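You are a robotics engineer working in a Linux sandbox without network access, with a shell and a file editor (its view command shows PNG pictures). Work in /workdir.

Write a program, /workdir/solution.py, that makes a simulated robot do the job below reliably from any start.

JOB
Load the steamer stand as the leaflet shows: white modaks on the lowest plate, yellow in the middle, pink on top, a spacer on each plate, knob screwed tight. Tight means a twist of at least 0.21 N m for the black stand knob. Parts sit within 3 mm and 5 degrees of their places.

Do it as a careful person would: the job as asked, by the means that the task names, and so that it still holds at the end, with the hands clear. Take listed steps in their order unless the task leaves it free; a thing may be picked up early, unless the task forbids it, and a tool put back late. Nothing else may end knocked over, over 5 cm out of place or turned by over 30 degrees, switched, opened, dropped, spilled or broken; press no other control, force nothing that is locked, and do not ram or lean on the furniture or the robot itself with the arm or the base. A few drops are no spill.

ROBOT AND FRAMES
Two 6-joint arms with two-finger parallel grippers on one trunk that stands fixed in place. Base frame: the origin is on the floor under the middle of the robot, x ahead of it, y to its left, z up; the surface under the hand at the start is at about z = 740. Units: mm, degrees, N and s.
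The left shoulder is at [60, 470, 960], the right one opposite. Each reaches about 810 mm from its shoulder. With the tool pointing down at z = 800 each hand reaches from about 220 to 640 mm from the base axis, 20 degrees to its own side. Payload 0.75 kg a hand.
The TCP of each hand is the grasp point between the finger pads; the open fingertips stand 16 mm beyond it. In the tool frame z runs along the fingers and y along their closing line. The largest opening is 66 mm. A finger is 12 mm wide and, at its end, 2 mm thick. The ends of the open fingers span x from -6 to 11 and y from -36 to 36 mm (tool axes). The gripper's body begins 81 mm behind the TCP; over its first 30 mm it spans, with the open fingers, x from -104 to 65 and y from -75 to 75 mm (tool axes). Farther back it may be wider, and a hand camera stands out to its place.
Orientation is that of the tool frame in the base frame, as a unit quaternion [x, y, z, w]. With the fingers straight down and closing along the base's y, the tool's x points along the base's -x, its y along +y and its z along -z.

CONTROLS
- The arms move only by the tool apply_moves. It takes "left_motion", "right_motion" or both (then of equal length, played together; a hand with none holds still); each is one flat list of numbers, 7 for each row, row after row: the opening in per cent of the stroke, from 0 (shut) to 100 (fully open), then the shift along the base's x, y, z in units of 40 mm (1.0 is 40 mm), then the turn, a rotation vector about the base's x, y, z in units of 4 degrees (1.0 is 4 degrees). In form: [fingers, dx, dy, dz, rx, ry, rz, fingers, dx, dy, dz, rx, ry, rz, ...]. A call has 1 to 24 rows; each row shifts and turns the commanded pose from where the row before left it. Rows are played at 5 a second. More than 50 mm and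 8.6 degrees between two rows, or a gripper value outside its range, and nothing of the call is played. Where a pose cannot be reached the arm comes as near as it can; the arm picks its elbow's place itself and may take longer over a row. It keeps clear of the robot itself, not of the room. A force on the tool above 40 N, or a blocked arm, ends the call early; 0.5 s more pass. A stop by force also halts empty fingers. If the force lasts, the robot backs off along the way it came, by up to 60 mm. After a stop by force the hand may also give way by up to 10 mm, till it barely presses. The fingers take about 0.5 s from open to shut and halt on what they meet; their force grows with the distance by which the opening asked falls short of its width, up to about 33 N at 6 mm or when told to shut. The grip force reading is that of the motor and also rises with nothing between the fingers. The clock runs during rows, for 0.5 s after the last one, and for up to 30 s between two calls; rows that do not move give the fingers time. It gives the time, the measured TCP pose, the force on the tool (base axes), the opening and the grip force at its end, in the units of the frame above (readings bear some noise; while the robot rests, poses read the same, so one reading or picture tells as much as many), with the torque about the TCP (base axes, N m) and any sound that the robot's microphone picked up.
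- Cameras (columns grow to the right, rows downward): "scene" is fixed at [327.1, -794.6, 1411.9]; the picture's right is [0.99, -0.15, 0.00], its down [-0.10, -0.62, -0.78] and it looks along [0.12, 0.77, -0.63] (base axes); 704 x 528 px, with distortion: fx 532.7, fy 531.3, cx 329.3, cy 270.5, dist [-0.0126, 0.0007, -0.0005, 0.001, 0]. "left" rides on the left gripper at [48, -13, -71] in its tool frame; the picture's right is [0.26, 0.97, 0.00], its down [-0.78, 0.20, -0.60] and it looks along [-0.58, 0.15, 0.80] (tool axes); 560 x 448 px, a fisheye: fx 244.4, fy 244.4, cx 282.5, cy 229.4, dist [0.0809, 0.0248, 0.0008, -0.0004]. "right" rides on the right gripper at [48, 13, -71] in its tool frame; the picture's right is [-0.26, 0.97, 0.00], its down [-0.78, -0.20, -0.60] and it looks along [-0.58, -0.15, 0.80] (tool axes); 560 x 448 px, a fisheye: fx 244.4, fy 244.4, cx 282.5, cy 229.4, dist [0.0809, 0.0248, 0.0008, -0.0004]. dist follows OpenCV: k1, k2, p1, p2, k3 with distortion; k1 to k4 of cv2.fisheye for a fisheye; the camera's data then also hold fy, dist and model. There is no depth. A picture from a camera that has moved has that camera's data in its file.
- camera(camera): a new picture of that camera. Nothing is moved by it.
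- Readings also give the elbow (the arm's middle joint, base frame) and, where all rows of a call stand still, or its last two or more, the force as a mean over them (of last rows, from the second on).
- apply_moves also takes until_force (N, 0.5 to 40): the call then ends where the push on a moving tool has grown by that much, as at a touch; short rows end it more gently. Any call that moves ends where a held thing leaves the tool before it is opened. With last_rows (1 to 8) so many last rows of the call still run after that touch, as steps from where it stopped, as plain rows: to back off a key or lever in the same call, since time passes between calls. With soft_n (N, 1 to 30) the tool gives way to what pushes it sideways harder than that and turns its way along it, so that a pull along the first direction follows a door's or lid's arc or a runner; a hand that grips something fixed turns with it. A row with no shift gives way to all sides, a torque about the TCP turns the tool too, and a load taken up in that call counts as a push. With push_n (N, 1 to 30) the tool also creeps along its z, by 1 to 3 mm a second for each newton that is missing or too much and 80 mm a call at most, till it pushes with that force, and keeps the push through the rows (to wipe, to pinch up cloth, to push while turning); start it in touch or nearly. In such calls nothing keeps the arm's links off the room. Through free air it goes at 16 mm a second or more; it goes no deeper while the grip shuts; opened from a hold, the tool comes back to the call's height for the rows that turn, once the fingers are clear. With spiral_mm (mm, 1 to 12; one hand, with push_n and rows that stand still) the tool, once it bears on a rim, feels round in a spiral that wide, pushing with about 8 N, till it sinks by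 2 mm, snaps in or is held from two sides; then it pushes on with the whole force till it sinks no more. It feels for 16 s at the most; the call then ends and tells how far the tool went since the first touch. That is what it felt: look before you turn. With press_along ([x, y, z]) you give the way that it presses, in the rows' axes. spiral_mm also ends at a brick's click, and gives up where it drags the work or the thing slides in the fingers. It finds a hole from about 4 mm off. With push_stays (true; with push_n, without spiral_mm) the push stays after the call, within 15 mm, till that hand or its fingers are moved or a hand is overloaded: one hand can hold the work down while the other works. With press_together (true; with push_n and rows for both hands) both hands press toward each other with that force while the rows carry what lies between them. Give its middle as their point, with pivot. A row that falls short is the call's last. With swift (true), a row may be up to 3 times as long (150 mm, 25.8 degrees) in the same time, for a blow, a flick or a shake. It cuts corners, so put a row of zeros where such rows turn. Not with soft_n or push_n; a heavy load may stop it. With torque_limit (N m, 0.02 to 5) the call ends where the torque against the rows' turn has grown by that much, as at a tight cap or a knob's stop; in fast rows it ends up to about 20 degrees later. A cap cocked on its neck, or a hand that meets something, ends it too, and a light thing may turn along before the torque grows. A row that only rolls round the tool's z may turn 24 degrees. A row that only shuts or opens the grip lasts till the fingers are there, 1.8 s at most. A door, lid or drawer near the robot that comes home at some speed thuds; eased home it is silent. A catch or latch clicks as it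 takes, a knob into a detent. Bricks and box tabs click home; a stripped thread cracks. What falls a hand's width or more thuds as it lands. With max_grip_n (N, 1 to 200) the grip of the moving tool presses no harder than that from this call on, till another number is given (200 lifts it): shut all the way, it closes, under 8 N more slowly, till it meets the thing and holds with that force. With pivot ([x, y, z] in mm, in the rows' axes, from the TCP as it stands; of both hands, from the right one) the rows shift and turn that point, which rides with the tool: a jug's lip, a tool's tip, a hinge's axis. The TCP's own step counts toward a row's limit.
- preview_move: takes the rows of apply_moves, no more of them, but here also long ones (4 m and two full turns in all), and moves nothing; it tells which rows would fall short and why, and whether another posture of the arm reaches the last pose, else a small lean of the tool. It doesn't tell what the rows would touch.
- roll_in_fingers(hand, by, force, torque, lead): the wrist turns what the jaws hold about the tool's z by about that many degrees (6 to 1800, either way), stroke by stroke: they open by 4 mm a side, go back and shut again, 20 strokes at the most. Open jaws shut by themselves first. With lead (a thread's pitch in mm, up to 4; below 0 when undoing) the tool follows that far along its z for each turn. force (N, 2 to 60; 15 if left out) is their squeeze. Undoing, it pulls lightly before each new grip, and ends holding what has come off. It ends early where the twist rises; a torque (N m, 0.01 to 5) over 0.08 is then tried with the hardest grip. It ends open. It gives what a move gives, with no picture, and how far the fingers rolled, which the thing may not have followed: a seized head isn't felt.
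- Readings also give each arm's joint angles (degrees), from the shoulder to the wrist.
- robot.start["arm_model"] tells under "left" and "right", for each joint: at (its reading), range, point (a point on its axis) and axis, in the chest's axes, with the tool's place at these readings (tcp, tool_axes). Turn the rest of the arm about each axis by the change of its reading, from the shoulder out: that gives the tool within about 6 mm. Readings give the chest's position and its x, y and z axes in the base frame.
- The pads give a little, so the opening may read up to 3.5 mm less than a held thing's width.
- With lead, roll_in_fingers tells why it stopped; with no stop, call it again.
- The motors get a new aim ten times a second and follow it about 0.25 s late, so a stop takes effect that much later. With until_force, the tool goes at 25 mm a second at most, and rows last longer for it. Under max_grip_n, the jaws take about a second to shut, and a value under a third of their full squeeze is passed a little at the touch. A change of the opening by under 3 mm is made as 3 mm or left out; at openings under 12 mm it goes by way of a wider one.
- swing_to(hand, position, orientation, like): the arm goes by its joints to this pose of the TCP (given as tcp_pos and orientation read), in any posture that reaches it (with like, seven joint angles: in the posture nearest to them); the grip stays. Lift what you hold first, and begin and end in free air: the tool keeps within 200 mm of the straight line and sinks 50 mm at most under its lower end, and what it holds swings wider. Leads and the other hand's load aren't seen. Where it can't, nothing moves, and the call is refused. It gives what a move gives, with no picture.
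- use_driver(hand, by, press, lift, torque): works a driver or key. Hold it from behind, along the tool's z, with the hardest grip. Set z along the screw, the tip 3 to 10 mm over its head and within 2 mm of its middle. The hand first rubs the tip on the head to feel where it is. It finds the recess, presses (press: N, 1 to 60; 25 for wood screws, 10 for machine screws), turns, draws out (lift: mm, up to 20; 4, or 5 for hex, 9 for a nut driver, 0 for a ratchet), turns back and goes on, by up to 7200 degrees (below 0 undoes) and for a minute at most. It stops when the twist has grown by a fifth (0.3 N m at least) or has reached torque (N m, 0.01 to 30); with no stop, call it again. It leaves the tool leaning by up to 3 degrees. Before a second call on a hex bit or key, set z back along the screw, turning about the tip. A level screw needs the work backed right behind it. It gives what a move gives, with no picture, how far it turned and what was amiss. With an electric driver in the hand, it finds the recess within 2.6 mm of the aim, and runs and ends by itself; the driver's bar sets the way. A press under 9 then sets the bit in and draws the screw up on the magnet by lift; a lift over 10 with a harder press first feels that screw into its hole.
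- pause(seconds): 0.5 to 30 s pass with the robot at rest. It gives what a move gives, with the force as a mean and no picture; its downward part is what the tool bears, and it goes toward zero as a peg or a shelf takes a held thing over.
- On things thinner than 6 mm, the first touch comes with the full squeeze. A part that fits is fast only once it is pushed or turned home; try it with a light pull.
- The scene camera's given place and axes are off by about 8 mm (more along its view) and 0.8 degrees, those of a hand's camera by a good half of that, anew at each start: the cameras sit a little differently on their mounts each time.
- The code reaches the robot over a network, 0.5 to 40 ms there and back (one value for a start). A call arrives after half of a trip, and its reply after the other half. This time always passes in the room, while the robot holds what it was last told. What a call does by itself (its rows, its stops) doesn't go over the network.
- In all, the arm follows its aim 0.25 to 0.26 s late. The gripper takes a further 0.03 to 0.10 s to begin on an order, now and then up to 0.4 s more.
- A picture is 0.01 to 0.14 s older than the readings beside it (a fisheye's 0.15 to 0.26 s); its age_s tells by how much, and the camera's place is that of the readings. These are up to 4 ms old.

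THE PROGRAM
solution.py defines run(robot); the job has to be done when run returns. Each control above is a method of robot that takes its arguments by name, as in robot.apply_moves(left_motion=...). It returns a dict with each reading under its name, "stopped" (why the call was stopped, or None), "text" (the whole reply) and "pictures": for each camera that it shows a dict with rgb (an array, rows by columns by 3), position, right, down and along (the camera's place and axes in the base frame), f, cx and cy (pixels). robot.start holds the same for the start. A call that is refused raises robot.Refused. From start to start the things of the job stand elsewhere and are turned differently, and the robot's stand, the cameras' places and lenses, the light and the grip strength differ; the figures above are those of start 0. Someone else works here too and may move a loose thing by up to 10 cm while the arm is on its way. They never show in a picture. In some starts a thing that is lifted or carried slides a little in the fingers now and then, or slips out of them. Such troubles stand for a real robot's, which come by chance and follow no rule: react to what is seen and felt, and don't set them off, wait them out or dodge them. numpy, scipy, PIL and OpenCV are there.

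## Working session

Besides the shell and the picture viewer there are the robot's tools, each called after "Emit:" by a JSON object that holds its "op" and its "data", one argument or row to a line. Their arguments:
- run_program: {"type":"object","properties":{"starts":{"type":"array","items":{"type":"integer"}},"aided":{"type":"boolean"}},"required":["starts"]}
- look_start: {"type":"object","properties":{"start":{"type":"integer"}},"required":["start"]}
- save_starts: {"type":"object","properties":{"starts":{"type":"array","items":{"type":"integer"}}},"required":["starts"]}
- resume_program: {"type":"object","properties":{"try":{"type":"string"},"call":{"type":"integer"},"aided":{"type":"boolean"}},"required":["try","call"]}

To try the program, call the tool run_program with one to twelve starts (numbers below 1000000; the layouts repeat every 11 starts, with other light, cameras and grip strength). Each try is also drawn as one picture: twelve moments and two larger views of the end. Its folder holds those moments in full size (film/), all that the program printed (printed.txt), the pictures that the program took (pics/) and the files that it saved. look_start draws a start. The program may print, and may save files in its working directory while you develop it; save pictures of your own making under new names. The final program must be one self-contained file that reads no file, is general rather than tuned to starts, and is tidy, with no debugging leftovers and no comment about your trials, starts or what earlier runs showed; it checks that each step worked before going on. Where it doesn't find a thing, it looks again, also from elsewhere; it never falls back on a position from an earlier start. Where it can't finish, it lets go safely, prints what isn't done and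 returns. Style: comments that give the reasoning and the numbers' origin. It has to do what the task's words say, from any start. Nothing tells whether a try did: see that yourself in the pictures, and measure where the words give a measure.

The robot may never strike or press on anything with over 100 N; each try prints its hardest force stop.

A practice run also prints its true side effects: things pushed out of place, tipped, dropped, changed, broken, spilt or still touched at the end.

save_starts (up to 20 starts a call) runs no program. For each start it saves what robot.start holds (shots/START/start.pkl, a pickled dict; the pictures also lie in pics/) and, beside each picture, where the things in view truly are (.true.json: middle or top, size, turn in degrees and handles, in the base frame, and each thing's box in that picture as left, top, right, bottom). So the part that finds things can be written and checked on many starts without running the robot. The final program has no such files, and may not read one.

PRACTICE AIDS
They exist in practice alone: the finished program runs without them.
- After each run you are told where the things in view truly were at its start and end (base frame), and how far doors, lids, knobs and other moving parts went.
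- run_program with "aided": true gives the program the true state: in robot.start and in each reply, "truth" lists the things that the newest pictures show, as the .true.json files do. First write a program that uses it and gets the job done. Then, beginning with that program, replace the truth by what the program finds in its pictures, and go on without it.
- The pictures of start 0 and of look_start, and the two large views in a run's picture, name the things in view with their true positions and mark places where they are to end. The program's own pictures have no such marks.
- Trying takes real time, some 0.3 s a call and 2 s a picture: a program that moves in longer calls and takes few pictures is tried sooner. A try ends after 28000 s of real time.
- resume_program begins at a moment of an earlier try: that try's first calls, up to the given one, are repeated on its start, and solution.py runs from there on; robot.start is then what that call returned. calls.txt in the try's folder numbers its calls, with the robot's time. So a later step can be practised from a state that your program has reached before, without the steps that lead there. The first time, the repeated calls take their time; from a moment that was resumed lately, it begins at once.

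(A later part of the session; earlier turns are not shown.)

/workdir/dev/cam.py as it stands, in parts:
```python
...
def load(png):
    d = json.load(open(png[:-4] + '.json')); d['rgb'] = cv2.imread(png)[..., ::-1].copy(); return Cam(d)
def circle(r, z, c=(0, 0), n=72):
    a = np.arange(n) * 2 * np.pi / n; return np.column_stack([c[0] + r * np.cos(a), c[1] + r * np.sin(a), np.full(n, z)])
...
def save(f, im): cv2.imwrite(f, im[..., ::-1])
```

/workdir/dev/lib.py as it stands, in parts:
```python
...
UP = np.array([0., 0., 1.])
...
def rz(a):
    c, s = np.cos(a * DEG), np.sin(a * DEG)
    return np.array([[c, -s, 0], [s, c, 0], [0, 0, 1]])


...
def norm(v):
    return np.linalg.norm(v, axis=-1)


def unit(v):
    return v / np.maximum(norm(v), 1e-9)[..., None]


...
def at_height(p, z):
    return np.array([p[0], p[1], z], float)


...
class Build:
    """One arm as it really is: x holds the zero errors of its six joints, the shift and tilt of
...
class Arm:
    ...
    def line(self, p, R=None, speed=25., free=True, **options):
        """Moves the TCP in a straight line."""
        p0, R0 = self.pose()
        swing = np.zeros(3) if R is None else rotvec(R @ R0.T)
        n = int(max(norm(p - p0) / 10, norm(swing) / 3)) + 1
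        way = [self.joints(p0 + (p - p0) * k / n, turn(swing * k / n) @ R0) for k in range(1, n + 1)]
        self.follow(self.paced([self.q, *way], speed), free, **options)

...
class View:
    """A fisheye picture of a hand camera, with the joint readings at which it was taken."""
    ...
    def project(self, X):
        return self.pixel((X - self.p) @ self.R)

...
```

View /workdir/v/m.png

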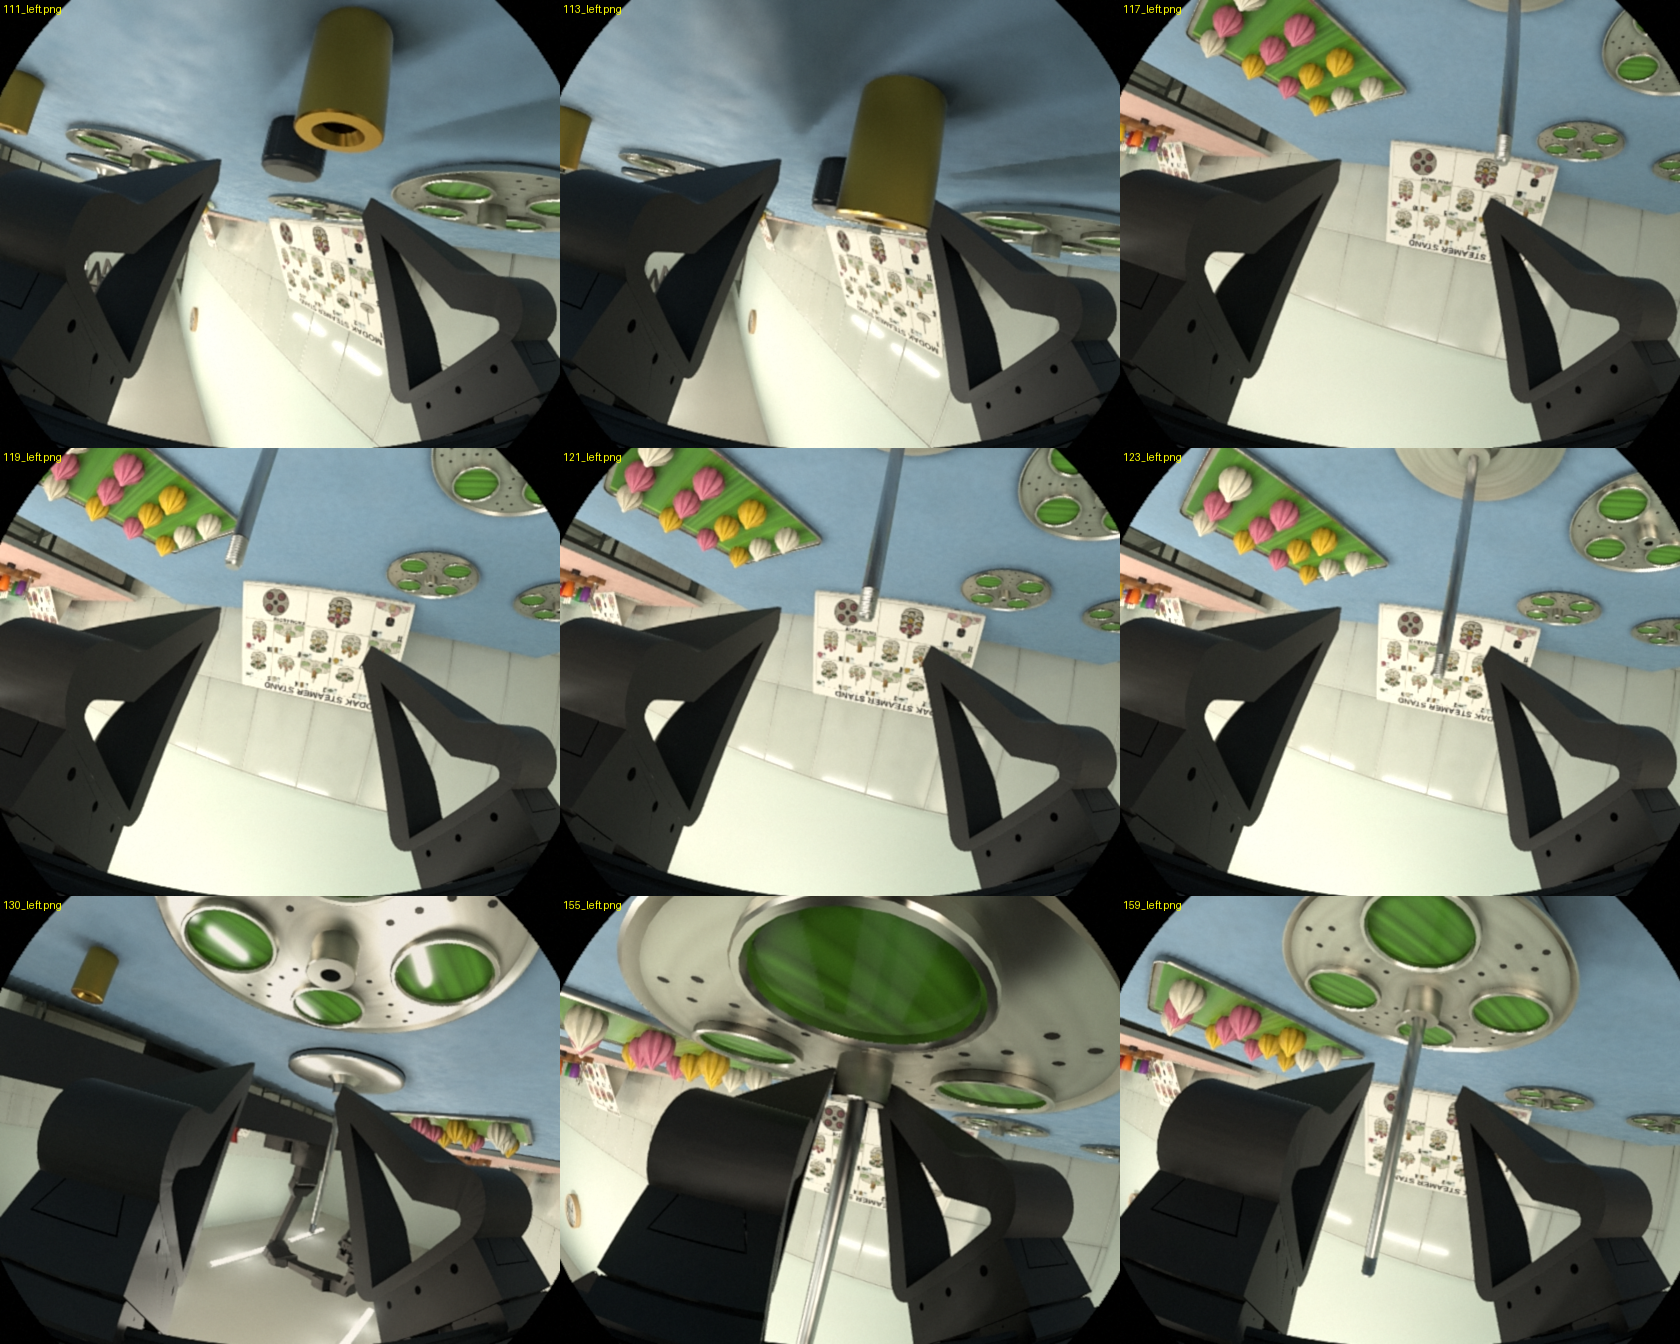

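```bash
cd /workdir && cat > dev/layouts.py <<'E'
import json, numpy as np, cv2
def layout(s):
    T=[]
    for h in ('scene','left','right'):
        for x in json.load(open(f'/workdir/shots/{s}/pics/000_{h}.true.json'))['things']:
            if not any(y['name']==x['name'] and np.linalg.norm(np.array(y['centre'])-x['centre'])<5 for y in T): T.append(x)
    return T
if __name__=='__main__':
    tiles=[]
    for s in range(11):
        T=layout(s); im=np.full((400,560,3),60,np.uint8); P=lambda c:(int(280-c[1]*.45),int(400-(c[0]-20)*.45))
        cv2.line(im,P((190,-600)),P((190,600)),(120,120,120))
        for y in (470,-470): cv2.circle(im,P((60,y)),int(555*.45),(90,90,90))
        for x in T:
            n=x['name']; col={'steamer plate':(0,200,0),'steamer stand foot':(255,200,200),'brass spacer':(0,160,220),'white modak':(255,255,255),'yellow modak':(0,255,255),'pink modak':(180,100,255)}.get(n,(0,0,255))
            cv2.circle(im,P(x['centre']),int(x['size'][0]/2*.45),col,1 if 'steamer' in n else -1)
        cv2.putText(im,str(s),(5,20),0,.7,(255,255,255)); tiles.append(im)
        st=[x['centre'][:2] for x in T if 'foot' in x['name']][0]
        print(s,st,'R %.0f L %.0f'%(np.hypot(st[0]-60,st[1]+470),np.hypot(st[0]-60,st[1]-470)),[(x['centre'][:2],round(np.hypot(x['centre'][0]-60,x['centre'][1]-470))) for x in T if 'plate' in x['name']],[x['name'] for x in T if 'knob' in x['name']])
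    tiles.append(tiles[0]*0); cv2.imwrite('/workdir/v/m.png',np.vstack([np.hstack(tiles[i:i+3]) for i in range(0,12,3)]))
E
python3 dev/layouts.py
```

```text
0 [551.0, -63.0] R 638 L 725 [([435.0, 147.0], 495), ([692.0, 129.0], 718), ([681.0, 376.0], 628)] []
1 [581.0, -140.0] R 617 L 802 [([461.0, 67.0], 569), ([671.0, 102.0], 713), ([666.0, 368.0], 615)] []
2 [448.0, -67.0] R 559 L 663 [([458.0, 172.0], 497), ([689.0, 114.0], 723), ([758.0, 330.0], 712)] []
3 [594.0, -87.0] R 657 L 772 [([431.0, 99.0], 525), ([689.0, 116.0], 722), ([626.0, 376.0], 574)] []
4 [529.0, -82.0] R 609 L 724 [([410.0, 126.0], 491), ([616.0, 159.0], 637), ([754.0, 402.0], 697)] []
5 [453.0, 35.0] R 640 L 586 [([513.0, 245.0], 506), ([737.0, 226.0], 720), ([773.0, 467.0], 713)] []
6 [646.0, -109.0] R 688 L 824 [([388.0, 36.0], 544), ([680.0, 85.0], 730), ([696.0, 284.0], 663)] []
7 [530.0, 35.0] R 690 L 640 [([422.0, 212.0], 445), ([686.0, 221.0], 674), ([741.0, 466.0], 681)] []
8 [621.0, -119.0] R 662 L 813 [([392.0, -23.0], 594), ([647.0, 86.0], 701), ([653.0, 331.0], 609)] []
9 [620.0, -84.0] R 680 L 788 [([462.0, 125.0], 530), ([680.0, 135.0], 705), ([717.0, 355.0], 667)] []
10 [391.0, -32.0] R 549 L 601 [([457.0, 196.0], 482), ([687.0, 168.0], 696), ([682.0, 405.0], 625)] []
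```

View /workdir/v/m.png

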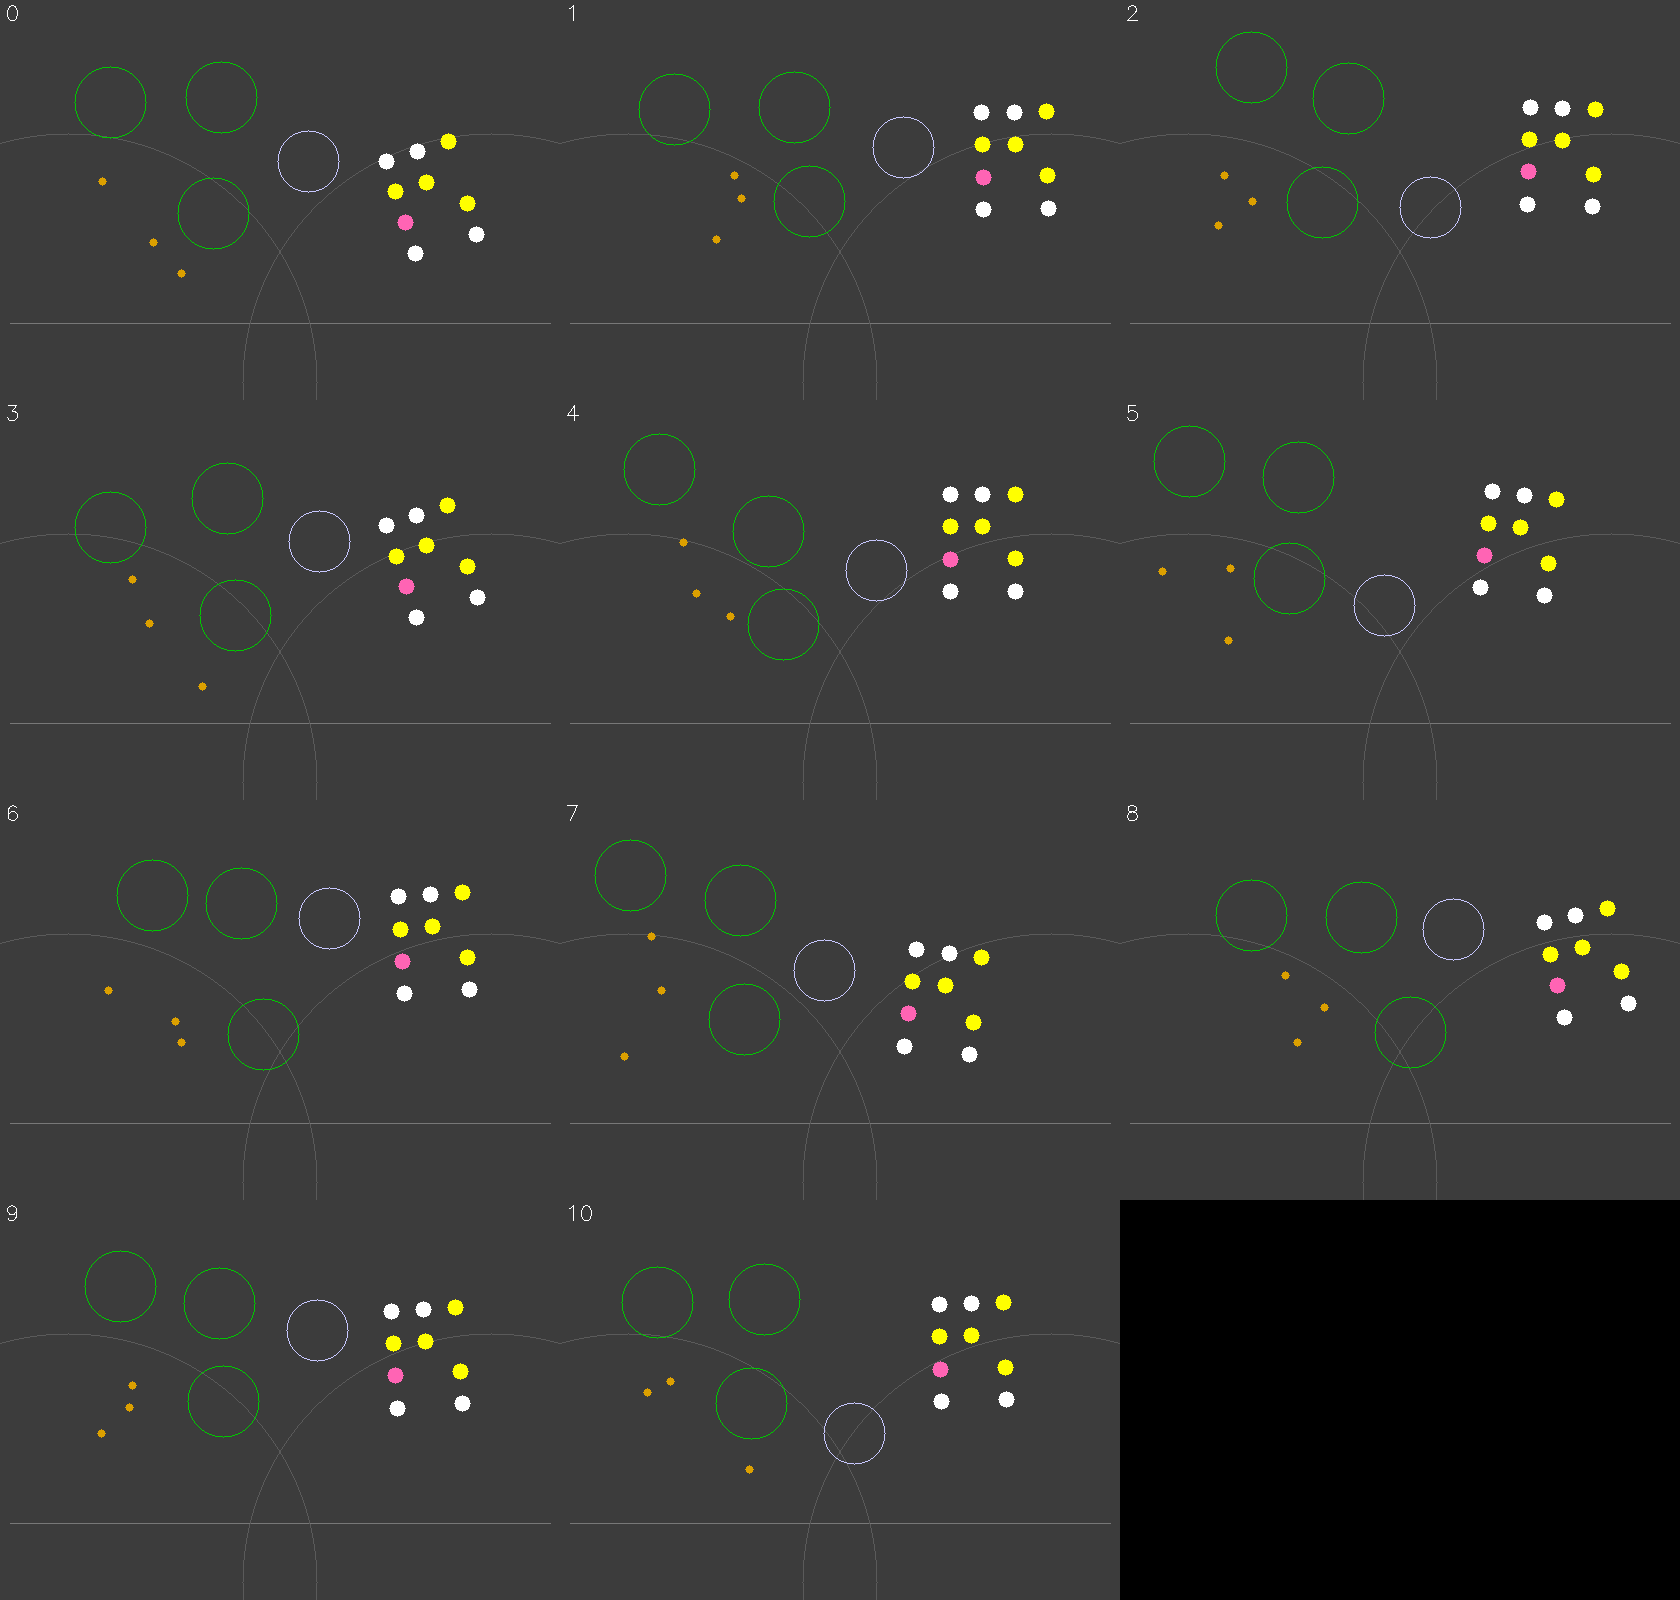

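```bash
cd /workdir && cat > dev/util.py <<'E'
import pickle, sys, base64, json, time
sys.path.insert(0,'/workdir/dev')
from lib import *
from cam import zoom, dots, save
np.set_printoptions(precision=2, suppress=True, linewidth=200)
def views(run, n):
    start=pickle.load(open(f'/workdir/shots/{n}/start.pkl','rb')); out=[]
    for tag,h,rep,q,op,x in pickle.load(open(f'/workdir/runs/{run}/log.pkl','rb')):
        if h=='scene': continue
        b=Build(h,start); b.x=x; v=View(rep['pictures'][h],b,q,op); v.tag=tag; t=rep.get('truth',[]); v.truth=t if isinstance(t,list) else sum(t.values(),[]); out.append(v)
    return out
def side(v,p,w=30,lo=-8,hi=48,k=12):
    """picture rectified on the vertical plane through p that faces the camera"""
    d=unit(at_height(p-v.p,0)); e=np.cross(d,UP); s=np.arange(-w*k,w*k+1)/k; z=np.arange(hi*k,lo*k-1,-1)/k
    X=p+s[None,:,None]*e+z[:,None,None]*UP
    im=cv2.remap(v.rgb,v.project(X).astype(np.float32),None,cv2.INTER_CUBIC).clip(0,255).astype(np.uint8)
    for i in range(-w,w+1,5):
        for j in range(0,hi,5): cv2.circle(im,((i+w)*k,(hi-j)*k),1,(255,0,0),-1)
    return im
E
cat > dev/t17.py <<'E'
from util import *
V=views('012_start0',0); print([v.tag for v in V])
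W=lambda c: rz(.93215)@np.array(c,float)+[-1.77,-.42,0]
T={v.tag:v for v in V}
ims=[side(V[1],W([506,394,740])),side(V[0],np.array([524,335.5,740])),side(V[1],np.array([524,335.5,740]))]
ims2=[side(T['plate_seated'],W([345,-300,744])),side(T['plate_seated'],W([414,-278,744])),side(T['plate_seated'],W([483,-257,744]))]
save('/workdir/v/m.png',cv2.resize(np.vstack([np.hstack(ims),np.hstack(ims2)]),None,fx=.75,fy=.75,interpolation=cv2.INTER_AREA))
print(V[0].p,V[1].p,T['plate_seated'].p)
E
cd dev && python3 t17.py
```

```text
['knob_side', 'knob_side', 'tip', 'tip', 'tip', 'tip', 'tip', 'plate_above', 'plate_at', 'plate_shut', 'plate_over', 'plate_aligned', 'plate_on', 'plate_seated', 'plate_free', 'plate_off']
[463.86 446.72 798.79] [463.31 447.19 777.28] [263.1   -9.29 801.27]
```

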